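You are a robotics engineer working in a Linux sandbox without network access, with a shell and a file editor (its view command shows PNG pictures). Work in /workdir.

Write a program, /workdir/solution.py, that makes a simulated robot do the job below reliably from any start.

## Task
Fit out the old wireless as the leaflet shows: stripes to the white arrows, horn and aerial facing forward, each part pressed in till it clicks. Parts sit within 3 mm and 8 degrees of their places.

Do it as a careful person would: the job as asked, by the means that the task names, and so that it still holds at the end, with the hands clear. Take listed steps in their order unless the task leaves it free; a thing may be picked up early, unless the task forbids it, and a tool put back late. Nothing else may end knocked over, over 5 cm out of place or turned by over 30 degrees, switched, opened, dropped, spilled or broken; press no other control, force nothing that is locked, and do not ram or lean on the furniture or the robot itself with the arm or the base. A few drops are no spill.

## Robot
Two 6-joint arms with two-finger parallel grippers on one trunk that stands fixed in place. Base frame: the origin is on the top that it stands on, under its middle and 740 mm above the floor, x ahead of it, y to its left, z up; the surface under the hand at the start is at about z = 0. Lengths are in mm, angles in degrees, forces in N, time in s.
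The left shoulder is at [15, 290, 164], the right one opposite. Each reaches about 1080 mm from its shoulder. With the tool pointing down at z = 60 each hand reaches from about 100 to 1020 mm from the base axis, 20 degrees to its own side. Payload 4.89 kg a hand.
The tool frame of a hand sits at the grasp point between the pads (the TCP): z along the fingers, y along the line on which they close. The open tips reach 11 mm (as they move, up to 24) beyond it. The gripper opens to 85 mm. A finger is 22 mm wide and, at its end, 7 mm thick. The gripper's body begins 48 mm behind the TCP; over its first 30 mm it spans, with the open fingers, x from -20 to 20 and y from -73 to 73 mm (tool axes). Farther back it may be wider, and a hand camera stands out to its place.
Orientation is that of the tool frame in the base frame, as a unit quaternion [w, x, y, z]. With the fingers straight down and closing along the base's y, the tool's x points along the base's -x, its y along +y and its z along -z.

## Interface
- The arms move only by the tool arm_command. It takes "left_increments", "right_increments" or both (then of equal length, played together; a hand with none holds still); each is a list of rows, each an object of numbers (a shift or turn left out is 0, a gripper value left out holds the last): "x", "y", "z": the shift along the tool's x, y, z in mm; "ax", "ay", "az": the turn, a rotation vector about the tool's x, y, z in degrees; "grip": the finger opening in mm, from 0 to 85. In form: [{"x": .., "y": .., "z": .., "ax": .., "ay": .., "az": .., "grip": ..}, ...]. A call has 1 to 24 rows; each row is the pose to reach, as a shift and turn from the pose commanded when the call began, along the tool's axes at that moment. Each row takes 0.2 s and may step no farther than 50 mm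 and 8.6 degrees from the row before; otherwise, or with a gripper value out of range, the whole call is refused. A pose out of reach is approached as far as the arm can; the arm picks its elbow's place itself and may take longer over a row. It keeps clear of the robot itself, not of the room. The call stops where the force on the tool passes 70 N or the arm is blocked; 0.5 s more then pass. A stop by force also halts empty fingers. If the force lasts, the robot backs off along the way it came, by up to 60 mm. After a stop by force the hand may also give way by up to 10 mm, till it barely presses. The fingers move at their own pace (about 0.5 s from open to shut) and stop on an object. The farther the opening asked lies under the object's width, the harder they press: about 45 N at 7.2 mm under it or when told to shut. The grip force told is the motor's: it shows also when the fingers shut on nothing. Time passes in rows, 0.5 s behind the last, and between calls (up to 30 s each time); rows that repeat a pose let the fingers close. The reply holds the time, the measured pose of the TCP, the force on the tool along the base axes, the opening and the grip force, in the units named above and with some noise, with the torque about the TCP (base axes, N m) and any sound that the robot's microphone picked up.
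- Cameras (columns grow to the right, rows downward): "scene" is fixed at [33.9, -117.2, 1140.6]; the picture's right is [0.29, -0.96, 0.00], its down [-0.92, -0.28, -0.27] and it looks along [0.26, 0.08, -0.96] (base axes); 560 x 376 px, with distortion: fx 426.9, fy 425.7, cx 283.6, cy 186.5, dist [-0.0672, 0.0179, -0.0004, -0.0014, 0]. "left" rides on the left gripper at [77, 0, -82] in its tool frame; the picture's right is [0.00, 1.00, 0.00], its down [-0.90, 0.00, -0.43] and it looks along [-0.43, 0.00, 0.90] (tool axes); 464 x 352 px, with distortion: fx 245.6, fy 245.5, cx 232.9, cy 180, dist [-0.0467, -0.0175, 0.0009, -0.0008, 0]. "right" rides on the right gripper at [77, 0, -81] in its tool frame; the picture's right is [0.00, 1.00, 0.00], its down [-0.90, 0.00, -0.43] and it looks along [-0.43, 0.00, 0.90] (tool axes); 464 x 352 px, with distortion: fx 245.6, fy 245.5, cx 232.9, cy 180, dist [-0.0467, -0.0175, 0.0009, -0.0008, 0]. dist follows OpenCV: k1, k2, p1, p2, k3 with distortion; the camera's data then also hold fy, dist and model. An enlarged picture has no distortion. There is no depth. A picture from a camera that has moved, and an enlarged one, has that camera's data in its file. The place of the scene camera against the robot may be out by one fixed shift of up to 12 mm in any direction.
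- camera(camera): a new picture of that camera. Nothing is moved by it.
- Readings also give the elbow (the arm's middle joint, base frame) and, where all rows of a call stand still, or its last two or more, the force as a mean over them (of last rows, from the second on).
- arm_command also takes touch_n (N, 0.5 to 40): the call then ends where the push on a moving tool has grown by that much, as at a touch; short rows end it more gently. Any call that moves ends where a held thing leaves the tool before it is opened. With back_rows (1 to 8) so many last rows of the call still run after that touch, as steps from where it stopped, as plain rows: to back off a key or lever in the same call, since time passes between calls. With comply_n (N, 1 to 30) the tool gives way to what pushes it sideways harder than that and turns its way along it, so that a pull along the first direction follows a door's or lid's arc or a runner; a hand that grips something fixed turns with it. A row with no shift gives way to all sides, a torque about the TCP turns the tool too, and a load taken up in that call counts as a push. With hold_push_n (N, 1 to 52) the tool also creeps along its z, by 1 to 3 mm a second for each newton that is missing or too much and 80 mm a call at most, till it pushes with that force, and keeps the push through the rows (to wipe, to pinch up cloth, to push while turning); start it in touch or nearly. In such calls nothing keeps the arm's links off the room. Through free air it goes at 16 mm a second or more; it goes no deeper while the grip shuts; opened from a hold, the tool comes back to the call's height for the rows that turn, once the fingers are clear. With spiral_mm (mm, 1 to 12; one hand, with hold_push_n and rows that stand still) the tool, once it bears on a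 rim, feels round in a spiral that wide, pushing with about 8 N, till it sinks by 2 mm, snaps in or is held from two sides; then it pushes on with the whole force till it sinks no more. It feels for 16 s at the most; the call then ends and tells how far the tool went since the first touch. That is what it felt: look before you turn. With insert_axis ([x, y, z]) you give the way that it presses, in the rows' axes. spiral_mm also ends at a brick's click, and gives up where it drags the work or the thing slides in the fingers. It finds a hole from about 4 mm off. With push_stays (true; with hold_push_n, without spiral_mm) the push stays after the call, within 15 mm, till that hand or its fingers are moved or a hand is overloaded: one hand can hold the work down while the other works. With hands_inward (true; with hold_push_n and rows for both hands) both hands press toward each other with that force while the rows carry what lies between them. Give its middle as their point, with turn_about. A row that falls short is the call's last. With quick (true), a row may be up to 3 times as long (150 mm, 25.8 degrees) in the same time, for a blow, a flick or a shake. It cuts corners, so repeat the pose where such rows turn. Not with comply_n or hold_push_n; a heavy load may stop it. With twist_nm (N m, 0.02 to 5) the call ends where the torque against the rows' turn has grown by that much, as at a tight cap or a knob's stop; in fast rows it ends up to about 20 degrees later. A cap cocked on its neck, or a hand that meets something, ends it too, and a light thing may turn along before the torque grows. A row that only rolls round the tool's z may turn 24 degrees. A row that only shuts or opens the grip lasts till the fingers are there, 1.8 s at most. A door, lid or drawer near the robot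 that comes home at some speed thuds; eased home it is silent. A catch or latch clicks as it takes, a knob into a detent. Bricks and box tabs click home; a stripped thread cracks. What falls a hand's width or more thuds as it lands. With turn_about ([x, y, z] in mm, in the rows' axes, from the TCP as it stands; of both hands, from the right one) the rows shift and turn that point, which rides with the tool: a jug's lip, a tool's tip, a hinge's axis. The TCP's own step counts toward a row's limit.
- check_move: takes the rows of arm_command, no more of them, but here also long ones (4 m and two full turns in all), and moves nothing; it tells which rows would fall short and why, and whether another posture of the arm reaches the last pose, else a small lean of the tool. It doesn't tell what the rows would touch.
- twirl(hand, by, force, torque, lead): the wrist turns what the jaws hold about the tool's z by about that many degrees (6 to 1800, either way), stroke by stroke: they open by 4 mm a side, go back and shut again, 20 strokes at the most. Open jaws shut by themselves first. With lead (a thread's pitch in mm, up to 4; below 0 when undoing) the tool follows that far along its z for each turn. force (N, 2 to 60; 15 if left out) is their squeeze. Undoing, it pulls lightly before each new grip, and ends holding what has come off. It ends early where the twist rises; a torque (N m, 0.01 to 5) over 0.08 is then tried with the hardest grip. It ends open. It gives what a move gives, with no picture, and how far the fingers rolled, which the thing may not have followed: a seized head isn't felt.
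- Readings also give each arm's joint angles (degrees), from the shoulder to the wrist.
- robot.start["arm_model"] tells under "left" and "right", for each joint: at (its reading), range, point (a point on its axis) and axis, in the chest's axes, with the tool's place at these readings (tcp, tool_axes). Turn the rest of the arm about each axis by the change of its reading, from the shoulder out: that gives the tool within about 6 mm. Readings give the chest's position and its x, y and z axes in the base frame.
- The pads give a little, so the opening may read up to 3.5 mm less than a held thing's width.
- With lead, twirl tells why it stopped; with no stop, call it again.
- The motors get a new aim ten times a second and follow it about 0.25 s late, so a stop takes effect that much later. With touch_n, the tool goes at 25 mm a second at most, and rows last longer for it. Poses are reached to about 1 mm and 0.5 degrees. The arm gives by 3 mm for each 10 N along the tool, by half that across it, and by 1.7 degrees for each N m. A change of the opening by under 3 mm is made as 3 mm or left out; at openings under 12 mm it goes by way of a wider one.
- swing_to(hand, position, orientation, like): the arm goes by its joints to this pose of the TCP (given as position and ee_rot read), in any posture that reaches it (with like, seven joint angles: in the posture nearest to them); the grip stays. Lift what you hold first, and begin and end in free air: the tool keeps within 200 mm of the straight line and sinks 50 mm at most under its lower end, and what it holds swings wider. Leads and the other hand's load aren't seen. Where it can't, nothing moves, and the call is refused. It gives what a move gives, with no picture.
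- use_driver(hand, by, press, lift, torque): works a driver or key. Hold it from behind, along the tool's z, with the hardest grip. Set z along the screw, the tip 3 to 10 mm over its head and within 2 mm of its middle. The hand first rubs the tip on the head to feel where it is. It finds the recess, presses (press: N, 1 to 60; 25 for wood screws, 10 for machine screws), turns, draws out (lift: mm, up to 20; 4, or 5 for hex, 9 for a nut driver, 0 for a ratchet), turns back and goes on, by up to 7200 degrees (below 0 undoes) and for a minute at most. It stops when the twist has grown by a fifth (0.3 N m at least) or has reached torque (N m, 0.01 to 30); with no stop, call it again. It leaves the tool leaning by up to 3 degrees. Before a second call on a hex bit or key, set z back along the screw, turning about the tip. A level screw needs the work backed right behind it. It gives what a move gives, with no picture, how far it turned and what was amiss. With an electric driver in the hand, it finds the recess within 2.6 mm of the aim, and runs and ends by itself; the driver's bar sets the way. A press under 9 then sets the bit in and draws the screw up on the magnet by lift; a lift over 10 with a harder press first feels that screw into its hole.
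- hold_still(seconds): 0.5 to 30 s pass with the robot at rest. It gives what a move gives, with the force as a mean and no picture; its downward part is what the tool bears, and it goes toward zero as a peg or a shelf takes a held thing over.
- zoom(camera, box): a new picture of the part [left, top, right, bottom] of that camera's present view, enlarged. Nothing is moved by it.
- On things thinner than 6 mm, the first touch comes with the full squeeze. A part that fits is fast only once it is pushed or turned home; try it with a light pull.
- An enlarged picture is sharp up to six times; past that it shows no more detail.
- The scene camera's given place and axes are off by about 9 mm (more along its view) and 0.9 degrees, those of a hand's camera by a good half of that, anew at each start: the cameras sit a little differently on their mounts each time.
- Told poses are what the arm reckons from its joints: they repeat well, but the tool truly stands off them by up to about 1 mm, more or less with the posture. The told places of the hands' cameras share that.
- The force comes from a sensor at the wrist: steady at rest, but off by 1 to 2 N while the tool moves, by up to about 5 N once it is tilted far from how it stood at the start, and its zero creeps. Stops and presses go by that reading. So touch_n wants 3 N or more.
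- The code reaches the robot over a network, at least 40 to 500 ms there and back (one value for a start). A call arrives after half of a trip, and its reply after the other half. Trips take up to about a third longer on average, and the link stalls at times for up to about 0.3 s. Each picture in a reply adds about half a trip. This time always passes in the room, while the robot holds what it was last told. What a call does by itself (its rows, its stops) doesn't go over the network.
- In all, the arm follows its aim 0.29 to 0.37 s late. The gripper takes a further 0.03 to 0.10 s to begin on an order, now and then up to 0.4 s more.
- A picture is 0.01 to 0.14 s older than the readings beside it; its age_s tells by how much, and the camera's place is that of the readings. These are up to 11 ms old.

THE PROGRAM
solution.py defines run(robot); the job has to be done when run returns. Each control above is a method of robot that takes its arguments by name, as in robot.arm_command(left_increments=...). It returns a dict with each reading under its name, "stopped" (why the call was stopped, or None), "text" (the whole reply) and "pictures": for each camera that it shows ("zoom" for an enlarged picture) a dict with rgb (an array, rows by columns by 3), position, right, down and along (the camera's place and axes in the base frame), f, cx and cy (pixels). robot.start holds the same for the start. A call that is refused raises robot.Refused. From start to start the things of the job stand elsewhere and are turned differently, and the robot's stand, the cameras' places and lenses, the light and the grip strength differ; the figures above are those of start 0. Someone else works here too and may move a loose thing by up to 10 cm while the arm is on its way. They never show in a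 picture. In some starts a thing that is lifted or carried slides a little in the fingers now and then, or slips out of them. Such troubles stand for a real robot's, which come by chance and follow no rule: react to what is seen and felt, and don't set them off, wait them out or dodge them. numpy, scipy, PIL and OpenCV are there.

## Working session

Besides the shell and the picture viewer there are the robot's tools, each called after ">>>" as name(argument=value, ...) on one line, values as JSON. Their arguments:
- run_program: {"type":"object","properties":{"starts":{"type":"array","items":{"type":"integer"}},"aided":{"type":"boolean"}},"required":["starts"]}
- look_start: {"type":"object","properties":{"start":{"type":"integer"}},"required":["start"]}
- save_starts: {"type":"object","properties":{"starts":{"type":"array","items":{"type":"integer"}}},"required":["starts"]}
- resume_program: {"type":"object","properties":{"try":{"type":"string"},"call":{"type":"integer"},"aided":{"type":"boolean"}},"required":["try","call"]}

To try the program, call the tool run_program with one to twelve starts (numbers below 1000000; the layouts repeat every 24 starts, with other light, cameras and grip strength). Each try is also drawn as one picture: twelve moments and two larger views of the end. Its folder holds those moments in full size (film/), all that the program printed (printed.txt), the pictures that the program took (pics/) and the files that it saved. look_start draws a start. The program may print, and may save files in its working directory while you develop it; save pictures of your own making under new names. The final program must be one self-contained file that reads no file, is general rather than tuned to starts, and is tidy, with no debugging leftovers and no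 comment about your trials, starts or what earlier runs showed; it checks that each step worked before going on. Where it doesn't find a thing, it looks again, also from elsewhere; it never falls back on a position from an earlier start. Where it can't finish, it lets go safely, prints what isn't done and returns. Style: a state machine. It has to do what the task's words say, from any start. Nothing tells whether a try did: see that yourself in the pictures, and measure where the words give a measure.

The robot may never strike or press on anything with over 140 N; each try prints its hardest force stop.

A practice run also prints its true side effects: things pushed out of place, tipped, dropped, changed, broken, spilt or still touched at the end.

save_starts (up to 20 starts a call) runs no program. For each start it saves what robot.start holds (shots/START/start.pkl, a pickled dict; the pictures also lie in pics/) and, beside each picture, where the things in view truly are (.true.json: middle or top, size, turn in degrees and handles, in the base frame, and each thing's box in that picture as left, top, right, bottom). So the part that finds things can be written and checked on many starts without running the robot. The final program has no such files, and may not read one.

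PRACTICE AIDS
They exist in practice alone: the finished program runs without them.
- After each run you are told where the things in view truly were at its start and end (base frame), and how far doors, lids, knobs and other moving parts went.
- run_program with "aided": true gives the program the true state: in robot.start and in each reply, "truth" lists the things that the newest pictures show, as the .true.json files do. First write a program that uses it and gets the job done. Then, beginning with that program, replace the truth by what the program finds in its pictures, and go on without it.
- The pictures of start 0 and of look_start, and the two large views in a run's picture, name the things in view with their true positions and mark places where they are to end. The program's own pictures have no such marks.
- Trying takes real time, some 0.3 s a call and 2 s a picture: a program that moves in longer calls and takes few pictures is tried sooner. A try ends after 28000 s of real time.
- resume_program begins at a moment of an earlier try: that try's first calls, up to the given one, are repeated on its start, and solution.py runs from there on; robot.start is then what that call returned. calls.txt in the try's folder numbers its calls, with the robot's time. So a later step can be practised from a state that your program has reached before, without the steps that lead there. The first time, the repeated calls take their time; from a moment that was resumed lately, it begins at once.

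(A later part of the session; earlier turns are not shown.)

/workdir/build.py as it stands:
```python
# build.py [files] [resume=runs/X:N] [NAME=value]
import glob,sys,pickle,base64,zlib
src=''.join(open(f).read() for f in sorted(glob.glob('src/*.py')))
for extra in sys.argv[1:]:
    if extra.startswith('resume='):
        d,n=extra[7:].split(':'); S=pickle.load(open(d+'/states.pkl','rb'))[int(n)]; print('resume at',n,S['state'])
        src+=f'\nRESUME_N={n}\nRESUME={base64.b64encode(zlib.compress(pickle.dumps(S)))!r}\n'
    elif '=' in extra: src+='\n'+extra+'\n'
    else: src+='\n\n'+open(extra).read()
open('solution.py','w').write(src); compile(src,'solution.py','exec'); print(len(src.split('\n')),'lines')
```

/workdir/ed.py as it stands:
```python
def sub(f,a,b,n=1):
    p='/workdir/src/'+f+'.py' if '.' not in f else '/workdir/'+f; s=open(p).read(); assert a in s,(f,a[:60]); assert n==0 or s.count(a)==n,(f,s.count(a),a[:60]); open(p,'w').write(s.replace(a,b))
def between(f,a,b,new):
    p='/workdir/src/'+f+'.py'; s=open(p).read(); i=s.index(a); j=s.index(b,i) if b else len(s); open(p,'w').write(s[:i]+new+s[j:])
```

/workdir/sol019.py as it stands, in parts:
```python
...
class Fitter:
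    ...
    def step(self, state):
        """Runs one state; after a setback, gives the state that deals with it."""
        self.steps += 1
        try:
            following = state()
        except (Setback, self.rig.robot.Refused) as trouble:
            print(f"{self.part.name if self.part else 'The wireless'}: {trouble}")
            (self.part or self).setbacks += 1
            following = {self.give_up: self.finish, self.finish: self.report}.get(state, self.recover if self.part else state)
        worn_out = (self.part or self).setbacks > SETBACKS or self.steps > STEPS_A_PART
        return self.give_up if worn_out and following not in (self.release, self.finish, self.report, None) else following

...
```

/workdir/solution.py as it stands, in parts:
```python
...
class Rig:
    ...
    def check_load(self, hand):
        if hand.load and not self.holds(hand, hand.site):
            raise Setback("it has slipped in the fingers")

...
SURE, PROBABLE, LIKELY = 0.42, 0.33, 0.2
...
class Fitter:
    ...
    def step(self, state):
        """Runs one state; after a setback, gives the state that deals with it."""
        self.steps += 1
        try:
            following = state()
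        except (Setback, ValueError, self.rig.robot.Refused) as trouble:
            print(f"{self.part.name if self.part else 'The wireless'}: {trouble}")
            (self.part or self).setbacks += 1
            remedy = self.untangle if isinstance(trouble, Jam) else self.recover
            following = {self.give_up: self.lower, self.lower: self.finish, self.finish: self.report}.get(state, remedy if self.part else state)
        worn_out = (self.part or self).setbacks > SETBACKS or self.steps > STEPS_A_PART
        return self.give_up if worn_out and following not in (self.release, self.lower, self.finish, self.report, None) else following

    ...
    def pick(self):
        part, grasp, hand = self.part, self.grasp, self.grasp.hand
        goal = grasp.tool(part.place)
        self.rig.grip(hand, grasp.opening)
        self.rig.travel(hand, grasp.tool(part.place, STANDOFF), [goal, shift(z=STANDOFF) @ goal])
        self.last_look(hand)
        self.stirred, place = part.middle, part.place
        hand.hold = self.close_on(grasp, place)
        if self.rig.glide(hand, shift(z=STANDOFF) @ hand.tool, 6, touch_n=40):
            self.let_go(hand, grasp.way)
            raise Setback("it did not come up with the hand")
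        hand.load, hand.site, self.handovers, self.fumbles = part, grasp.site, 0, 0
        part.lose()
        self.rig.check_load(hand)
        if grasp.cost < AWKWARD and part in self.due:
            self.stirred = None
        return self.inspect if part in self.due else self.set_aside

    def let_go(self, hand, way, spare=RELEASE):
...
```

```bash
cd /workdir; cat src/f_set.py; head -30 src/a_geom.py; tail -60 src/b_shape.py
```

```text
# ---------------------------------------------------------------- the set's place and the cameras' mounts

def mark_template(scale, degrees, size):
    image = np.zeros((4 * size, 4 * size), np.uint8)
    centres = apply(turn(Z, degrees), np.c_[MARKS[:, :2], np.zeros(len(MARKS))])
    for (x, y, _), (_, _, a, b, t) in zip(centres, MARKS):
        box = (2 * size + 4 * scale * x, 2 * size + 4 * scale * y), (8 * scale * a, 8 * scale * b), t + degrees
        cv2.fillConvexPoly(image, np.int32(cv2.boxPoints(box)), 255)
    return cv2.GaussianBlur(cv2.resize(image, (size, size), interpolation=cv2.INTER_AREA).astype(np.float32), (0, 0), 1.2)


def level_grid(low, high, z, step):
    xs, ys = np.meshgrid(np.arange(low[0], high[0], step), np.arange(low[1], high[1], step))
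    return np.stack([xs, ys, np.full_like(xs, z, dtype=float)], -1)


def search_set(view):
    """The set's rough place from its bright marks on black, and how well they match."""
    grid = level_grid((-20, -400), (760, 440), SET_TOP, 2.0)
    pixels = view.pixels(grid)
    grey = cv2.GaussianBlur(view.rgb.max(2), (0, 0), max(0.6 * view.f / view.eye[2], 0.3))
    grey = np.where(view.shows(pixels), sample(grey, pixels), 255).astype(np.float32)
    ground = cv2.morphologyEx(grey, cv2.MORPH_OPEN, np.ones((5, 5)))
    dark = cv2.blur((ground < 0.75 * np.percentile(view.rgb.max(2), 70)).astype(np.float32), (9, 9)) > 0.8
    bright = cv2.GaussianBlur((np.clip((grey - ground) / (ground + 20), 0, 1) * dark).astype(np.float32), (0, 0), 1.2) + 0.01

    def match(scale, degrees):
        scores = cv2.matchTemplate(bright, mark_template(scale / 2, degrees, 160), cv2.TM_CCOEFF_NORMED)
        _, best, _, (u, v) = cv2.minMaxLoc(scores)
        return best, scale, degrees, grid[v + 80, u + 80]

    _, _, rough, _ = max((match(1, a) for a in range(0, 360, 3)), key=lambda m: m[0])
    score, scale, degrees, at = max((match(s, rough + a) for s in np.arange(0.93, 1.08, 0.02) for a in (-2, -1, 0, 1, 2)), key=lambda m: m[0])
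    return pose(turn(Z, degrees)[:3, :3], view.eye + (at - view.eye) / scale), score


def spot_marks(view, place, blockers=(), slack=2.0):
    """The marks seen near where they should be: their numbers and their middles in the picture."""
    grey, found = view.rgb.astype(np.float32).mean(2), []
    free = unhidden(view, apply(place, np.c_[MARKS[:, :2], np.full(len(MARKS), 1.0)]), blockers)
    for i in np.flatnonzero(free):
        x, y, a, b, t = MARKS[i]
        patch = apply(turn(Z, t), level_grid((-a - 2, -b - 2), (a + 2.01, b + 2.01), 0, 0.2))
        middle = np.array([x, y, 0])
        for _ in range(4):
            pixels = view.pixels(apply(place, patch + middle))
            values = sample(grey, pixels)
            rim = np.r_[values[0], values[-1], values[:, 0], values[:, -1]]
            low, high = np.median(rim), np.percentile(values, 97)
            if high - low < 18 or not view.shows(pixels, 1).all():
                break
            weight = np.clip((values - low) / (high - low) - 0.25, 0, 0.5)
            middle = middle + (patch * weight[..., None]).sum((0, 1)) / weight.sum()
        else:
            if np.percentile(np.abs(rim - low), 95) < 0.27 * (high - low) and np.hypot(*(middle[:2] - (x, y))) < slack:
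                found.append((i, *view.pixels(apply(place, middle))))
    return np.array(found).reshape(-1, 3)


def mark_errors(view, place, spots):
    """How far, in mm, the spotted marks lie from those of a set at this place."""
    points = apply(place, np.c_[MARKS[spots[:, 0].astype(int), :2], np.zeros(len(spots))])
    return (view.pixels(points) - spots[:, 1:]) * view.depth(points)[:, None] / view.f


def settle_set(views, place, blockers=(), sway=(20, 20, 20, 0.02, 0.02, 0.1), slack=3.0):
    """The set's place that fits the marks in these views, and the marks that agree with it."""
    start, spots = place, []
    for reach in (slack, 2.0, 1.2):
        spots = [spot_marks(view, place, blockers, reach) for view in views]
        if sum(map(len, spots)) < 3:
            break

        def errors(v):
            return np.concatenate([mark_errors(view, start @ nudge(v), s).ravel() for view, s in zip(views, spots)] + [0.15 * v / sway])

        place = start @ nudge(least_squares(errors, np.zeros(6), loss="soft_l1", f_scale=0.25, x_scale=sway).x)
    return place, [s[np.linalg.norm(mark_errors(view, place, s), axis=1) < 0.8] for view, s in zip(views, spots)]


def solve_mounts(sights, hands, place):
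    """Sets the cameras' mounts from (view, spots) pairs taken in several postures, and gives the set's place."""
    def state(v):
        for k, hand in enumerate(hands):
            hand.mount = nudge(v[6 * k + 6:6 * k + 12])
        return shift(*v[:3]) @ place @ nudge(np.r_[0, 0, 0, v[3:6]])

    def errors(v):
        where, wobbles = state(v), v[6 + 6 * len(hands):].reshape(-1, 6)
        rows = [np.r_[(where[2, 3] - SET_TOP) / 0.5, where[:2, 2] / 0.002], (v[6:6 + 6 * len(hands)].reshape(-1, 6) / (6, 6, 10, 0.015, 0.015, 0.015)).ravel(),
                (wobbles / (0.6, 0.6, 0.6, 0.0012, 0.0012, 0.0012)).ravel()]
        for (view, spots), wobble in zip(sights, wobbles):
            view.set_mount(view.hand.mount @ nudge(wobble))
            rows.append(mark_errors(view, where, spots).ravel() / 0.25)
        return np.concatenate(rows)

    count = 1 + len(hands) + len(sights)
    place = state(least_squares(errors, np.zeros(6 * count), x_scale=[1, 1, 1, 0.003, 0.003, 0.003] * count).x)
    for view, _ in sights:
        view.set_mount(view.hand.mount)
    return place


def flat_set(place):
    return shift(place[0, 3], place[1, 3], SET_TOP) @ turn(Z, heading(place[:3, 0]))


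def white_balance(views, place):
    """Gains for red, green and blue that make the set's black top neutral."""
    points = apply(place, level_grid((-150, -85), (150, 30), 0, 3.0).reshape(-1, 3))
    logs = np.log(np.concatenate([sample(cv2.blur(v.rgb, (5, 5)), v.pixels(points[unhidden(v, points, ())])[None])[0] for v in views]) + 1.0)
    return np.exp(-np.median(logs - logs.mean(1, keepdims=True), 0)).astype(np.float32)
from contextlib import contextmanager, suppress
from functools import cached_property
from itertools import compress, product

import cv2
import numpy as np
from scipy import ndimage
from scipy.optimize import least_squares
from scipy.sparse.csgraph import dijkstra
from scipy.spatial import ConvexHull
from scipy.spatial.transform import Rotation

# ---------------------------------------------------------------- poses (4 x 4, mm)

X, Y, Z = np.eye(3)


def pose(rot=None, at=(0, 0, 0)):
    t = np.eye(4)
    if rot is not None:
        t[:3, :3] = rot
    t[:3, 3] = at
    return t


def shift(x=0.0, y=0.0, z=0.0):
    return pose(at=(x, y, z))


def turn(axis, degrees):
        """Signed distance from points in the shape's own frame to its skin."""
        cells = (points - self.origin) / self.cell
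        near = np.clip(np.rint(cells), 0, np.array(self._field.shape) - 1).astype(int)
        beyond = np.maximum(np.abs(cells - near) - 0.5, 0)
        beyond = np.sqrt((beyond * beyond).sum(-1)) * self.cell
        value = self._field[near[..., 0], near[..., 1], near[..., 2]]
        return np.where(beyond > 0, np.hypot(value, beyond + 0.5 * np.minimum(beyond, 24 * self.cell)), value)

    def hides(self, place, points, eye, depth=0.9):
        """Which points (base frame) this shape, standing at place, hides from the eye."""
        back = inv(place)
        points, eye = apply(back, points), apply(back, eye)
        rays = unit(eye - points)
        nearest = ((self.middle - points) * rays).sum(1)
        miss = np.linalg.norm(points + rays * nearest[:, None] - self.middle, axis=1)
        half = np.sqrt(np.maximum(self.reach ** 2 - miss ** 2, 0))
        run, end = np.maximum(nearest - half, 1.0), np.minimum(nearest + half, np.linalg.norm(eye - points, axis=1) - 25)
        hidden, live = np.zeros(len(points), bool), np.flatnonzero((half > 0) & (run < end))
        while len(live):
            clear = self.distance(points[live] + rays[live] * run[live, None])
            hidden[live] = clear < -depth * self.cell
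            run[live] += np.maximum(clear, 2.0 * self.cell)
            live = live[~hidden[live] & (run[live] < end[live])]
        return hidden

    @cached_property
    def looks(self):
        """A few skin points of each colour, and the area that each shows toward each of many directions."""
        groups = [np.flatnonzero(self.skin_colour == colour) for colour in np.unique(self.skin_colour)]
        picks = [group[np.linspace(0, len(group) - 1, min(len(group), 70)).astype(int)] for group in groups]
        areas = np.concatenate([np.full(len(pick), self.skin_area[group].sum() / len(pick)) for pick, group in zip(picks, groups)])
        i, k = np.concatenate(picks), np.arange(150)
        sights = slant(137.5 * k, np.degrees(np.arccos(1 - (k + 0.5) / 75)))
        weights = [areas * np.maximum(self.skin_normal[i] @ s, 0) ** 2 * ~self.hides(np.eye(4), self.skin_at[i], self.middle + 400 * s) for s in sights]
        return self.skin_at[i], self.skin_colour[i], np.cumsum([0] + [len(pick) for pick in picks[:-1]]), sights, np.array(weights)

    def gap(self, place, balls):
        """The least gap between this shape at place and each of a stack of ball sets."""
        local = apply(inv(place), balls[..., :3])
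        outside = np.maximum(np.abs(local - self.middle) - (self.high - self.low) / 2, 0)
        gaps = np.sqrt((outside * outside).sum(-1)) - balls[..., 3]
        near = gaps < 30
        if near.any():
            gaps[near] = np.maximum(self.distance(local[near]) - balls[..., 3][near], np.where(outside[near].any(-1), gaps[near], -99))
        return gaps.min(-1)

    def balls(self, count=150, radius=2.0):
        points = np.concatenate([self.skin_at[::max(1, len(self.skin_at) // count)], self.corners[::3]])
        return np.c_[points, np.full(len(points), radius)]


class Heap(Shape):
    """Something shapeless that only takes up room, given by the cells that it fills."""

    def __init__(self, points, cell):
        self.points, self.cell = points, cell
        self._bound(np.concatenate([points - cell, points + cell]))

    def _fill(self, inside):
        inside[tuple(np.rint((self.points - self.origin) / self.cell).astype(int).T)] = True
```

```bash
cd /workdir; export OMP_NUM_THREADS=1 OPENBLAS_NUM_THREADS=1; diff -rq src src_bak7; cat > x1.py <<'E'
from ed import *
sub('m_job','''        self.rig.check_load(hand)
        if quality < LIKELY or part.doubt:
''','''        self.rig.check_load(hand)
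        if part.doubt and not self.measured:
            return self.scrutinise
        if quality < LIKELY or part.doubt:
''')
sub('m_job','except (Setback, self.rig.robot.Refused) as trouble:','except (Setback, ValueError, self.rig.robot.Refused) as trouble:')
E
python x1.py; python build.py rec.py; timeout 400 python -u t41.py 2 2>&1 | tail -8; python build.py; python -m pyflakes solution.py 2>&1 | head; grep -n "open(\|pickle\|truth\|print(" solution.py
```

```text
2731 lines
== 2 sim 698 calls 252 cpu 55              
horn@574/47 hand_over 
aerial@648/54 !The wireless is fitted out.2633 lines
python3.13: No module named pyflakes
502:    def open(self):
2174:            print(f"{self.part.name if self.part else 'The wireless'}: {trouble}")
2628:        print("Not fitted: " + ", ".join(missing) if missing else "The wireless is fitted out.")
```

```bash
cd /workdir; cat rec.py; ls runs/024_start71 | head -20; grep -n "^ *#" solution.py | grep -v -- "-----" 
```

```text
import pickle as _pk, time as _tm, traceback as _tb, base64 as _b64
import builtins as _bi
_log=open('log.txt','w')
def print(*a,**k): _bi.print(*a,**k,file=_log,flush=True)
np.set_printoptions(suppress=True,precision=1,linewidth=200)
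class _Rec:
    def __init__(s,robot):
        s._r=robot; s.start=robot.start; s.Refused=robot.Refused; s._f=open('calls.pkl','wb'); s.n=globals().get('RESUME_N',0) if robot.start.get('time_s',0)>1 else 0; s._put('start',{},robot.start); s.t=robot.start.get('time_s',0); s.truth=[]
    def _put(s,name,kw,r):
        r=dict(r); r['pictures']={k:dict(v,rgb=cv2.imencode('.png',v['rgb'])[1].tobytes()) for k,v in r.get('pictures',{}).items()}
        _pk.dump((name,kw,r),s._f); s._f.flush()
    def __getattr__(s,name):
        def call(**kw):
            r=getattr(s._r,name)(**kw); s.n+=1; s.t=r.get('time_s',s.t); s._put(name,kw,r); s.truth=r.get('truth') or s.truth
            st=r.get('stopped')
            if st: print(f'     [{s.n}] stop:',st.split(':',1)[-1].split(';')[0][:110].replace('the force on the tool changed by as much as was asked','touch'),[r[h+'_wrist_force'] for h in('left','right') if h+'_increments' in kw])
            for l in r['text'].split('\n'):
                if l.startswith('heard') or 'first touch' in l or 'short by' in l: print(f'     [{s.n}]',l[:200])
            return r
        return call
_ev=open('events.pkl','wb')
def _event(name,part,views,before,after,q):
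    _pk.dump(dict(name=name,n=REC.n,part=part.name,before=before,after=after,q=q,others=[(t.name,t.place) for t in FIT.world.things if t.place is not None and t is not part and t.opaque],
        views=[dict(n=v.n,place=v.place,f=v.f,centre=v.centre,robot=v.robot,hand=v.hand.name,gains=v.hand.gains) for v in views]),_ev); _ev.flush()
def _wrap(cls,name):
    def deco(f):
        old=getattr(cls,name); setattr(cls,name,lambda s,*a,**k: f(old,s,*a,**k))
    return deco
def _d(a,b,part):
    m=shift(*part.shape.middle); d=inv(a@m)@b@m; return f"d{d[:3,3]} r{Rotation.from_matrix(d[:3,:3]).as_rotvec(degrees=True)}"
def _true(part,place):
    c=apply(place,part.shape.middle); T=[t for t in REC.truth if part.kind in t['name'] and 'board' not in t['name'] and 'centre' in t]
    if not T: return ''
    t=min(T,key=lambda t:np.linalg.norm(c-t['centre'])); return f"err{c-t['centre']} tilt {angle(place[:3,2],Z):.0f}/{t['tilt']} yaw {heading(place[:3,0]):.0f}/{t['yaw']:.0f}"
@_wrap(Rig,'look')
def _(old,s,*a,**k): v=old(s,*a,**k); v.n=REC.n; return v
@_wrap(Sight,'study')
def _(old,s,part,place,*a,**k):
    r=old(s,part,place,*a,**k); _event('study',part,s.close_views,place,*r); print(f'   [{REC.n}] study {part.name} q{r[1]:.2f} at',apply(r[0],part.shape.middle).round(),_true(part,r[0])); return r
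@_wrap(Sight,'seek_stripe')
def _(old,s,part,place,views,*a,**k):
    r=old(s,part,place,views,*a,**k); _event('stripe',part,views,place,r,part.doubt); print(f'   [{REC.n}] stripe doubt {part.doubt} views {len(views)} elev {90-angle(-r[:3,1],Z):.0f}'); return r
@_wrap(Sight,'find')
def _(old,s,part,*a,**k):
    r=old(s,part,*a,**k); print(f'   [{REC.n}] find {part.name}',part.middle.round() if r else None); return r
@_wrap(Sight,'track')
def _(old,s,hand,views,*a,**k):
    b=hand.tool@hand.hold; q=old(s,hand,views,*a,**k); p=hand.tool@hand.hold; _event('track',hand.load,views,b,p,q)
    print(f'   [{REC.n}] track {len(views)}v q{q:.2f}',f'doubt {hand.load.doubt}' if hand.load.kind=='valve' else '',_d(b,p,hand.load),_true(hand.load,p)); return q
@_wrap(Sight,'follow_set')
def _(old,s,hand):
    b=s.set.place; r=old(s,hand); d=inv(b)@s.set.place; print(f'   [{REC.n}] set',r,d[:3,3],round(heading(d[:3,0]),2)); return r
@_wrap(Fitter,'last_look')
def _(old,s,hand):
    b=s.part.place; old(s,hand); print(f'   [{REC.n}] last look',_d(b,s.part.place,s.part),_true(s.part,s.part.place))
@_wrap(Fitter,'height')
def _(old,s,hand): r=old(s,hand); print(f'   [{REC.n}] height {r:.1f} off',(inv(s.seat())@hand.tool@hand.hold)[:2,3],'w',hand.width); return r
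@_wrap(Sight,'relocate_set')
def _(old,s):
    b=s.set.place; old(s); d=inv(b)@s.set.place; print(f'   [{REC.n}] relocate set',d[:3,3])
_match=match
def match(part,place,views,*a,**k):
    r=_match(part,place,views,*a,**k)
    if part.seat is not None and a[1:2]==((3,1.5),) and 'sway' in k: _event('check',part,views,place,*r); print(f'   [{REC.n}] check q{r[1]:.2f}',_d(place,r[0],part),_true(part,place))
    return r
def _state(F):
    return dict(n=REC.n,things=[(t.place,getattr(t,'seat',None),getattr(t,'traces',None)) for t in F.world.things],hands=[(h.mount,h.gains,h.load and F.parts.index(h.load),h.load and h.load.sites.index(h.site),h.hold) for h in F.rig.hands],
        part=F.part and F.parts.index(F.part),cloth=np.packbits(F.cloths.filled),cloth_at=F.cloths.shape and F.cloths.shape.points.astype(np.int16),doubt=[p.doubt for p in F.parts])
def _more(F,S):
    if S.get('cloth_at') is not None:
        F.cloths.filled=np.unpackbits(S['cloth'])[:F.cloths.filled.size].reshape(F.cloths.filled.shape)>0; F.cloths.shape=Heap(S['cloth_at'].astype(float),5.0)
    else: F.cloths.place=None
    for p,k in zip(F.parts,S.get('doubt',[])): p.doubt=k
def run(robot):
    global REC,FIT
    REC=_Rec(robot); t0=_tm.process_time(); F=FIT=Fitter(REC); state=F.find_set; states={}
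    if 'RESUME' in globals() and robot.start.get('time_s',0)>1:
        S=_pk.loads(__import__('zlib').decompress(_b64.b64decode(RESUME))); F.leaflet.shape=leaflet_shape(245); state=getattr(F,S['state'])
        for t,(p,seat,tr) in zip(F.world.things,S['things']): t.place,t.seat,t.traces=p,seat,tr
        for h,(m,g,l,si,ho) in zip(F.rig.hands,S['hands']):
            h.mount,h.gains,h.hold=m,g,ho
            if l is not None: h.load=F.parts[l]; h.site=h.load.sites[si]
        F.part=None if S['part'] is None else F.parts[S['part']]
        _more(F,S)
        if 'RESUME_HOOK' in globals(): state=RESUME_HOOK(F) or state
    try:
        while state:
            nm=state.__name__; g=F.grasp; extra=''
            if nm in('choose','decide','survey','recover','inspect','scrutinise'): states[REC.n]=dict(_state(F),state=nm); _pk.dump(states,open('states.pkl','wb'))
            if nm in('pick','carry','hand_over'):
                T=g.tool(F.part.place if nm=='pick' else g.seat); extra=f"{g.hand.name} site {F.part.sites.index(g.site)} depth {apply(g.hold,g.site.at)[2]:.0f} cost {g.cost:.1f} lean {angle(-T[:3,2],Z):.0f} open {g.opening:.0f} w {g.hand.other.width if nm=='hand_over' else g.hand.width}"
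            if nm not in('choose','decide','check','inspect','align','release'): print(f"[{REC.n} {REC.t:.0f}s] {nm.upper()} {F.part.name if F.part and nm in('examine','seek') else ''}{extra}")
            if nm=='choose' and sum(p.seat is not None for p in F.parts)>=globals().get('STOP_AFTER',99): break
            state=F.step(state)
    except Exception: print(_tb.format_exc()); _bi.print(_tb.format_exc()[-300:])
    _bi.print('MB',__import__('resource').getrusage(0).ru_maxrss//1024,'cpu',round(_tm.process_time()-t0),'sim',REC.t,'calls',REC.n,'setbacks',[p.setbacks for p in F.parts],'fitted',sum(p.seat is not None for p in F.parts))
calls.pkl
calls.txt
events.pkl
film
film.png
log.txt
pics
printed.txt
solution.py
states.pkl
273:# A part's frame has its origin at the foot, z up as it is fitted and its front (the stripe) toward -y.
274:# The set's frame lies in its top, x along it and the front toward -y.
276:# For each material: log red/green, log green/blue and log brightness, their spreads, and how common it is.
487:        # Thin red lines on a pale ground blur into it, and show only against their surroundings.
494:        # The aerial's red wire turns brown in the shade.
843:        # The stripe has sharp edges, unlike a gleam on the base.
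873:    # A mirror shows its surroundings at its rim, so only a slender piece of one has a sure outline.
1038:# Joint vectors hold the six moving joints in degrees; functions take whole stacks of them.
1093:        # The robot keeps the grippers out of these balls round its foot.
1979:        # The horn's bell alone makes a fair match.
1993:            # Something may hide it from one side.
2203:    # -- finding
2274:            # Its two faces are alike; the one toward the robot counts as its front.
2280:    # -- taking
2433:    # -- setting in
2568:    # -- setbacks and the end
```

```bash
cd /workdir; cp -r src src_bak8; cp solution.py final_a.py; tail -5 solution.py
```

```text
        print("Not fitted: " + ", ".join(missing) if missing else "The wireless is fitted out.")


def run(robot):
    Fitter(robot).run()
```

>>> run_program(starts=[49,50,52,53,54,55,56,57], aided=false)

```text
start 49: the program ran to its end; ended at 1423 s after 748 calls; force stops 0; side effects: none; picture: runs/025_start49/film.png
truly, at the start (base frame, mm): wireless set middle [329.0, -40.0, 47.0], turned -92.0 degrees; radio valve middle [430.0, 240.0, 63.0], turned -65.0 degrees; radio valve middle [299.0, 380.0, 27.0], turned 27.0 degrees; radio valve middle [300.0, 236.0, 27.0], turned -16.0 degrees; output valve middle [244.0, 326.0, 27.0], turned 158.0 degrees; plug-in coil middle [251.0, -370.0, 20.0], turned -25.0 degrees; plug-in coil middle [317.0, -431.0, 55.0], turned -93.0 degrees; plug-in coil middle [323.0, -281.0, 58.0], turned -93.0 degrees; small knob middle [234.0, -277.0, 23.0], turned -123.0 degrees; large tuning knob middle [181.0, -354.0, 23.0], turned 96.0 degrees; small knob middle [409.0, -274.0, 23.0], turned 162.0 degrees; loudspeaker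 horn middle [180.0, 234.0, 50.0], turned -153.0 degrees; frame aerial middle [420.0, -361.0, 110.0], turned -73.0 degrees; blue t-shirt middle [602.0, -5.0, 32.0], its own corners (two of the hem, then the upper outer ends) [[681.0, 0.0, 1.0], [609.0, -9.0, 1.0], [553.0, 94.0, 1.0], [657.0, -81.0, 1.0]], the middle of its top edge [518.0, 18.0, 5.0], 20% lying open; leaflet middle [596.0, -367.0, 133.0], turned -91.0 degrees; coil board middle [320.0, -356.0, 18.0], turned -93.0 degrees
truly, at the end (base frame, mm): wireless set middle [329.0, -40.0, 47.0], turned -92.0 degrees; radio valve middle [386.0, -69.0, 109.0], turned -90.0 degrees; radio valve middle [391.0, 35.0, 109.0], turned -92.0 degrees; radio valve middle [389.0, -17.0, 109.0], turned -92.0 degrees; output valve middle [384.0, -121.0, 109.0], turned -92.0 degrees; plug-in coil middle [333.0, 50.0, 97.0], turned 86.0 degrees; plug-in coil middle [329.0, -40.0, 101.0], turned 86.0 degrees; plug-in coil middle [326.0, -130.0, 105.0], turned -94.0 degrees; small knob middle [267.0, -138.0, 83.0], turned -91.0 degrees; large tuning knob middle [271.0, -38.0, 83.0], turned -93.0 degrees; small knob middle [276.0, 62.0, 83.0], turned -90.0 degrees; loudspeaker horn middle [405.0, 94.0, 159.0], turned -93.0 degrees; frame aerial middle [381.0, -181.0, 168.0], turned -93.0 degrees
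The wireless is fitted out.

start 50: the program ran to its end; ended at 1366 s after 861 calls; force stops 0; side effects: none; picture: runs/025_start50/film.png
truly, at the start (base frame, mm): wireless set middle [318.0, 62.0, 47.0], turned -89.0 degrees; radio valve middle [296.0, 454.0, 27.0], turned -163.0 degrees; radio valve middle [403.0, 451.0, 27.0], turned -29.0 degrees; radio valve middle [506.0, 322.0, 21.0], turned -46.0 degrees; output valve middle [503.0, 444.0, 16.0], turned 1.0 degrees; plug-in coil middle [330.0, -250.0, 51.0], turned -90.0 degrees; plug-in coil middle [330.0, -325.0, 55.0], turned -90.0 degrees; plug-in coil middle [330.0, -175.0, 58.0], turned -90.0 degrees; small knob middle [389.0, -147.0, 23.0], turned -155.0 degrees; large tuning knob middle [179.0, -279.0, 19.0], turned 158.0 degrees; small knob middle [201.0, -185.0, 23.0], turned 34.0 degrees; loudspeaker horn middle [275.0, 370.0, 51.0], turned -160.0 degrees; frame aerial middle [430.0, -250.0, 110.0], turned -70.0 degrees; leaflet middle [590.0, -266.0, 133.0], turned -89.0 degrees; checked napkin middle [551.0, 483.0, 23.0], its own corners [[577.0, 480.0, 12.0], [574.0, 367.0, 4.0], [544.0, 597.0, 29.0], [583.0, 546.0, 0.0]], 19% lying open; valve board middle [340.0, 388.0, 18.0], turned -88.0 degrees
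truly, at the end (base frame, mm): wireless set middle [318.0, 63.0, 47.0], turned -89.0 degrees; radio valve middle [377.0, 38.0, 109.0], turned -89.0 degrees; radio valve middle [374.0, 142.0, 109.0], turned -89.0 degrees; radio valve middle [375.0, 90.0, 109.0], turned -89.0 degrees; output valve middle [378.0, -14.0, 109.0], turned -90.0 degrees; plug-in coil middle [316.0, 153.0, 97.0], turned 91.0 degrees; plug-in coil middle [318.0, 63.0, 101.0], turned -89.0 degrees; plug-in coil middle [320.0, -27.0, 105.0], turned -89.0 degrees; small knob middle [258.0, 161.0, 83.0], turned -89.0 degrees; large tuning knob middle [260.0, 61.0, 83.0], turned -88.0 degrees; small knob middle [262.0, -39.0, 83.0], turned -88.0 degrees; loudspeaker horn middle [385.0, 202.0, 159.0], turned -88.0 degrees; frame aerial middle [379.0, -74.0, 168.0], turned -88.0 degrees
radio valve: it did not come up with the hand
output valve: it had to be pushed clear first
The wireless is fitted out.

start 52: the program ran to its end; ended at 1571 s after 879 calls; force stops 0; side effects: none; picture: runs/025_start52/film.png
truly, at the start (base frame, mm): wireless set middle [268.0, 85.0, 47.0], turned 166.0 degrees; radio valve middle [575.0, 338.0, 16.0], turned -47.0 degrees; radio valve middle [228.0, 446.0, 27.0], turned 168.0 degrees; radio valve middle [300.0, 425.0, 27.0], turned -53.0 degrees; output valve middle [446.0, 462.0, 27.0], turned 57.0 degrees; plug-in coil middle [445.0, -128.0, 20.0], turned 79.0 degrees; plug-in coil middle [337.0, -316.0, 55.0], turned -90.0 degrees; plug-in coil middle [336.0, -166.0, 58.0], turned -90.0 degrees; small knob middle [388.0, -104.0, 11.0], turned -39.0 degrees; large tuning knob middle [188.0, -326.0, 20.0], turned -80.0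 degrees; small knob middle [263.0, -292.0, 23.0], turned -66.0 degrees; loudspeaker horn middle [188.0, 342.0, 51.0], turned -164.0 degrees; frame aerial middle [436.0, -240.0, 110.0], turned -70.0 degrees; leaflet middle [600.0, -265.0, 133.0], turned -90.0 degrees; blue t-shirt middle [602.0, 96.0, 32.0], its own corners (two of the hem, then the upper outer ends) [[681.0, 100.0, 1.0], [609.0, 92.0, 1.0], [553.0, 194.0, 1.0], [657.0, 19.0, 1.0]], the middle of its top edge [518.0, 118.0, 5.0], 20% lying open; checked napkin middle [549.0, 484.0, 24.0], its own corners [[571.0, 482.0, 11.0], [579.0, 371.0, 4.0], [549.0, 598.0, 32.0], [583.0, 545.0, 0.0]], 19% lying open
truly, at the end (base frame, mm): wireless set middle [268.0, 85.0, 47.0], turned 166.0 degrees; radio valve middle [280.0, 22.0, 109.0], turned 167.0 degrees; radio valve middle [229.0, 35.0, 109.0], turned 166.0 degrees; radio valve middle [330.0, 10.0, 109.0], turned 167.0 degrees; output valve middle [179.0, 47.0, 109.0], turned 167.0 degrees; plug-in coil middle [355.0, 63.0, 97.0], turned -14.0 degrees; plug-in coil middle [268.0, 85.0, 101.0], turned -13.0 degrees; plug-in coil middle [181.0, 106.0, 105.0], turned -12.0 degrees; small knob middle [185.0, 165.0, 83.0], turned 167.0 degrees; large tuning knob middle [282.0, 141.0, 83.0], turned 167.0 degrees; small knob middle [379.0, 117.0, 83.0], turned 166.0 degrees; loudspeaker horn middle [386.0, -16.0, 159.0], turned 166.0 degrees; frame aerial middle [120.0, 61.0, 168.0], turned 167.0 degrees
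large knob: it had to be pushed clear first
The wireless is fitted out.

start 53: the program ran to its end; ended at 1490 s after 922 calls; force stops 0; side effects: none; picture: runs/025_start53/film.png
truly, at the start (base frame, mm): wireless set middle [293.0, -42.0, 47.0], turned 90.0 degrees; radio valve middle [319.0, 270.0, 60.0], turned 8.0 degrees; radio valve middle [355.0, 363.0, 27.0], turned 128.0 degrees; radio valve middle [254.0, 339.0, 27.0], turned 152.0 degrees; output valve middle [325.0, 199.0, 27.0], turned -149.0 degrees; plug-in coil middle [279.0, -270.0, 20.0], turned 77.0 degrees; plug-in coil middle [325.0, -427.0, 55.0], turned -93.0 degrees; plug-in coil middle [332.0, -277.0, 58.0], turned -93.0 degrees; small knob middle [430.0, -253.0, 23.0], turned -109.0 degrees; large tuning knob middle [275.0, -432.0, 23.0], turned 8.0 degrees; small knob middle [265.0, -364.0, 23.0], turned -83.0 degrees; loudspeaker horn middle [182.0, 234.0, 46.0], turned -177.0 degrees; frame aerial middle [428.0, -357.0, 110.0], turned -73.0 degrees; leaflet middle [600.0, -365.0, 133.0], turned -90.0 degrees; coil board middle [328.0, -352.0, 18.0], turned -93.0 degrees; blue t-shirt middle [602.0, -4.0, 32.0], its own corners (two of the hem, then the upper outer ends) [[681.0, 0.0, 1.0], [609.0, -8.0, 1.0], [553.0, 94.0, 1.0], [657.0, -81.0, 1.0]], the middle of its top edge [518.0, 18.0, 5.0], 20% lying open
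truly, at the end (base frame, mm): wireless set middle [293.0, -42.0, 47.0], turned 90.0 degrees; radio valve middle [235.0, -16.0, 109.0], turned 89.0 degrees; radio valve middle [234.0, -68.0, 109.0], turned 89.0 degrees; radio valve middle [234.0, -120.0, 109.0], turned 89.0 degrees; output valve middle [235.0, 36.0, 109.0], turned 89.0 degrees; plug-in coil middle [292.0, -132.0, 97.0], turned -91.0 degrees; plug-in coil middle [293.0, -42.0, 101.0], turned -90.0 degrees; plug-in coil middle [293.0, 48.0, 105.0], turned -91.0 degrees; small knob middle [350.0, -142.0, 83.0], turned 90.0 degrees; large tuning knob middle [351.0, -42.0, 83.0], turned 90.0 degrees; small knob middle [351.0, 58.0, 83.0], turned 89.0 degrees; loudspeaker horn middle [222.0, -180.0, 159.0], turned 91.0 degrees; frame aerial middle [235.0, 96.0, 168.0], turned 91.0 degrees
radio valve: it had to be pushed clear first
radio valve: it had to be pushed clear first
The wireless is fitted out.

start 54: the program ran to its end; ended at 1626 s after 932 calls; force stops 0; side effects: none; picture: runs/025_start54/film.png
truly, at the start (base frame, mm): wireless set middle [262.0, 64.0, 47.0], turned -28.0 degrees; radio valve middle [545.0, 244.0, 16.0], turned -11.0 degrees; radio valve middle [273.0, 427.0, 27.0], turned -14.0 degrees; radio valve middle [450.0, 464.0, 27.0], turned 64.0 degrees; output valve middle [313.0, 430.0, 27.0], turned 165.0 degrees; plug-in coil middle [254.0, -298.0, 20.0], turned 150.0 degrees; plug-in coil middle [332.0, -323.0, 55.0], turned -91.0 degrees; plug-in coil middle [334.0, -173.0, 58.0], turned -91.0 degrees; small knob middle [209.0, -164.0, 23.0], turned 107.0 degrees; large tuning knob middle [197.0, -370.0, 20.0], turned 115.0 degrees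; small knob middle [273.0, -173.0, 23.0], turned -13.0 degrees; loudspeaker horn middle [246.0, 357.0, 51.0], turned -134.0 degrees; frame aerial middle [433.0, -250.0, 110.0], turned -71.0 degrees; leaflet middle [597.0, -252.0, 133.0], turned -91.0 degrees; blue t-shirt middle [602.0, 96.0, 32.0], its own corners (two of the hem, then the upper outer ends) [[681.0, 100.0, 1.0], [609.0, 92.0, 1.0], [554.0, 193.0, 1.0], [657.0, 19.0, 1.0]], the middle of its top edge [518.0, 118.0, 5.0], 20% lying open; coil board middle [333.0, -248.0, 18.0], turned -91.0 degrees
truly, at the end (base frame, mm): wireless set middle [262.0, 64.0, 47.0], turned -28.0 degrees; radio valve middle [220.0, 152.0, 109.0], turned -28.0 degrees; radio valve middle [312.0, 103.0, 109.0], turned -27.0 degrees; radio valve middle [266.0, 127.0, 109.0], turned -28.0 degrees; output valve middle [358.0, 79.0, 109.0], turned -27.0 degrees; plug-in coil middle [182.0, 106.0, 97.0], turned -29.0 degrees; plug-in coil middle [262.0, 64.0, 101.0], turned -28.0 degrees; plug-in coil middle [342.0, 22.0, 105.0], turned -26.0 degrees; small knob middle [146.0, 59.0, 83.0], turned -27.0 degrees; large tuning knob middle [235.0, 13.0, 83.0], turned -27.0 degrees; small knob middle [323.0, -34.0, 83.0], turned -29.0 degrees; loudspeaker horn middle [172.0, 190.0, 159.0], turned -26.0 degrees; frame aerial middle [411.0, 51.0, 168.0], turned -27.0 degrees
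radio valve: it had to be pushed clear first
horn: it did not come up with the hand
horn: it had to be pushed clear first
horn: there is no free way
The wireless is fitted out.

start 55: the program ran to its end; ended at 1288 s after 843 calls; force stops 0; side effects: none; picture: runs/025_start55/film.png
truly, at the start (base frame, mm): wireless set middle [266.0, 54.0, 47.0], turned -176.0 degrees; radio valve middle [513.0, 352.0, 16.0], turned -1.0 degrees; radio valve middle [217.0, 418.0, 27.0], turned 124.0 degrees; radio valve middle [436.0, 404.0, 63.0], turned -81.0 degrees; output valve middle [175.0, 332.0, 21.0], turned -95.0 degrees; plug-in coil middle [449.0, -168.0, 20.0], turned 10.0 degrees; plug-in coil middle [330.0, -325.0, 55.0], turned -90.0 degrees; plug-in coil middle [330.0, -175.0, 58.0], turned -90.0 degrees; small knob middle [200.0, -182.0, 23.0], turned -171.0 degrees; large tuning knob middle [180.0, -331.0, 19.0], turned 107.0 degrees; small knob middle [321.0, -95.0, 11.0], turned -38.0 degrees; loudspeaker horn middle [253.0, 310.0, 101.0], turned -131.0 degrees; frame aerial middle [430.0, -250.0, 110.0], turned -70.0 degrees; blue t-shirt middle [602.0, 96.0, 32.0], its own corners (two of the hem, then the upper outer ends) [[681.0, 100.0, 1.0], [609.0, 92.0, 1.0], [553.0, 194.0, 1.0], [657.0, 19.0, 1.0]], the middle of its top edge [518.0, 118.0, 5.0], 20% lying open; leaflet middle [604.0, -250.0, 133.0], turned -89.0 degrees; coil board middle [330.0, -250.0, 18.0], turned -90.0 degrees
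truly, at the end (base frame, mm): wireless set middle [267.0, 53.0, 47.0], turned -177.0 degrees; radio valve middle [297.0, -3.0, 109.0], turned -177.0 degrees; radio valve middle [349.0, 0.0, 109.0], turned -176.0 degrees; radio valve middle [245.0, -7.0, 109.0], turned -177.0 degrees; output valve middle [193.0, -10.0, 109.0], turned -177.0 degrees; plug-in coil middle [357.0, 58.0, 97.0], turned 3.0 degrees; plug-in coil middle [267.0, 53.0, 101.0], turned 4.0 degrees; plug-in coil middle [177.0, 48.0, 105.0], turned 4.0 degrees; small knob middle [364.0, 117.0, 83.0], turned -178.0 degrees; large tuning knob middle [264.0, 111.0, 83.0], turned -176.0 degrees; small knob middle [164.0, 105.0, 83.0], turned -177.0 degrees; loudspeaker horn middle [409.0, -9.0, 159.0], turned -177.0 degrees; frame aerial middle [133.0, -13.0, 168.0], turned -177.0 degrees
yellow coil: it has slipped in the fingers
The wireless is fitted out.

start 56: the program ran to its end; ended at 1286 s after 792 calls; force stops 0; side effects: none; picture: runs/025_start56/film.png
truly, at the start (base frame, mm): wireless set middle [266.0, -10.0, 47.0], turned -7.0 degrees; radio valve middle [616.0, 188.0, 16.0], turned -5.0 degrees; radio valve middle [399.0, 346.0, 28.0], turned -119.0 degrees; radio valve middle [284.0, 309.0, 27.0], turned -21.0 degrees; output valve middle [441.0, 240.0, 41.0], turned 79.0 degrees; plug-in coil middle [330.0, -350.0, 51.0], turned -90.0 degrees; plug-in coil middle [330.0, -425.0, 55.0], turned -90.0 degrees; plug-in coil middle [330.0, -275.0, 58.0], turned -90.0 degrees; small knob middle [242.0, -250.0, 23.0], turned 48.0 degrees; large tuning knob middle [195.0, -421.0, 23.0], turned -163.0 degrees; small knob middle [211.0, -345.0, 23.0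], turned 77.0 degrees; loudspeaker horn middle [169.0, 281.0, 41.0], turned 135.0 degrees; frame aerial middle [430.0, -350.0, 110.0], turned -70.0 degrees; blue t-shirt middle [602.0, -4.0, 32.0], its own corners (two of the hem, then the upper outer ends) [[681.0, 0.0, 1.0], [609.0, -8.0, 1.0], [553.0, 94.0, 1.0], [657.0, -81.0, 1.0]], the middle of its top edge [518.0, 18.0, 5.0], 20% lying open; leaflet middle [600.0, -365.0, 133.0], turned -90.0 degrees; coil board middle [330.0, -350.0, 18.0], turned -90.0 degrees
truly, at the end (base frame, mm): wireless set middle [266.0, -9.0, 47.0], turned -7.0 degrees; radio valve middle [247.0, 52.0, 109.0], turned -9.0 degrees; radio valve middle [195.0, 58.0, 109.0], turned -7.0 degrees; radio valve middle [298.0, 45.0, 109.0], turned -7.0 degrees; output valve middle [350.0, 39.0, 109.0], turned -7.0 degrees; plug-in coil middle [176.0, 2.0, 97.0], turned 173.0 degrees; plug-in coil middle [266.0, -9.0, 101.0], turned -9.0 degrees; plug-in coil middle [355.0, -20.0, 105.0], turned -8.0 degrees; small knob middle [358.0, -79.0, 83.0], turned -7.0 degrees; large tuning knob middle [259.0, -67.0, 83.0], turned -7.0 degrees; small knob middle [159.0, -55.0, 83.0], turned -7.0 degrees; loudspeaker horn middle [137.0, 77.0, 159.0], turned -7.0 degrees; frame aerial middle [410.0, 32.0, 168.0], turned -7.0 degrees
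horn: it did not come up with the hand
The wireless is fitted out.

start 57: the program ran to its end; ended at 2119 s after 1031 calls; force stops 0; side effects: none; picture: runs/025_start57/film.png
truly, at the start (base frame, mm): wireless set middle [274.0, 57.0, 47.0], turned -6.0 degrees; radio valve middle [378.0, 378.0, 41.0], turned -90.0 degrees; radio valve middle [309.0, 451.0, 27.0], turned -85.0 degrees; output valve middle [413.0, 437.0, 28.0], turned -10.0 degrees; plug-in coil middle [416.0, -149.0, 20.0], turned -161.0 degrees; plug-in coil middle [330.0, -325.0, 55.0], turned -90.0 degrees; plug-in coil middle [330.0, -175.0, 58.0], turned -90.0 degrees; small knob middle [207.0, -191.0, 23.0], turned 174.0 degrees; large tuning knob middle [270.0, -329.0, 23.0], turned -64.0 degrees; small knob middle [276.0, -226.0, 23.0], turned 45.0 degrees; loudspeaker horn middle [261.0, 326.0, 101.0], turned -134.0 degrees; frame aerial middle [430.0, -250.0, 110.0], turned -70.0 degrees; leaflet middle [592.0, -246.0, 133.0], turned -89.0 degrees; blue t-shirt middle [602.0, 96.0, 32.0], its own corners (two of the hem, then the upper outer ends) [[681.0, 100.0, 1.0], [609.0, 92.0, 1.0], [553.0, 194.0, 1.0], [657.0, 19.0, 1.0]], the middle of its top edge [518.0, 118.0, 5.0], 20% lying open; coil board middle [330.0, -250.0, 18.0], turned -90.0 degrees
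truly, at the end (base frame, mm): wireless set middle [269.0, 47.0, 47.0], turned -3.0 degrees; radio valve middle [194.0, 109.0, 109.0], turned -4.0 degrees; radio valve middle [297.0, 104.0, 109.0], turned -3.0 degrees; radio valve middle [246.0, 107.0, 109.0], turned -2.0 degrees; output valve middle [349.0, 102.0, 109.0], turned -3.0 degrees; plug-in coil middle [179.0, 52.0, 97.0], turned 176.0 degrees; plug-in coil middle [269.0, 47.0, 101.0], turned -4.0 degrees; plug-in coil middle [358.0, 43.0, 105.0], turned -3.0 degrees; small knob middle [166.0, -6.0, 83.0], turned -3.0 degrees; large tuning knob middle [266.0, -10.0, 83.0], turned -3.0 degrees; small knob middle [366.0, -15.0, 83.0], turned -4.0 degrees; loudspeaker horn middle [135.0, 124.0, 159.0], turned -6.0 degrees; frame aerial middle [409.0, 99.0, 168.0], turned -2.0 degrees
horn: it did not go into its socket
horn: it did not go into its socket
The wireless is fitted out.
```

```bash
cd /workdir; cmp solution.py final_a.py && echo same; ls runs/025_start57 runs/025_start57/film; cat runs/025_start57/printed.txt; head -5 runs/025_start57/calls.txt | cut -c1-250; grep -n "spiral" runs/025_start57/calls.txt | cut -c1-260
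```

```text
same
runs/025_start57:
calls.txt
film
film.png
pics
printed.txt
solution.py

runs/025_start57/film:
00_0s.png
01_55s.png
02_105s.png
03_168s.png
04_303s.png
05_485s.png
06_751s.png
07_931s.png
08_1152s.png
09_1416s.png
10_1743s.png
11_2119s.png
horn: it did not go into its socket
horn: it did not go into its socket
The wireless is fitted out.
1 0.4 s check_move
2 3.2 s arm_command
3 3.5 s camera
4 5.0 s check_move
5 9.0 s arm_command
```

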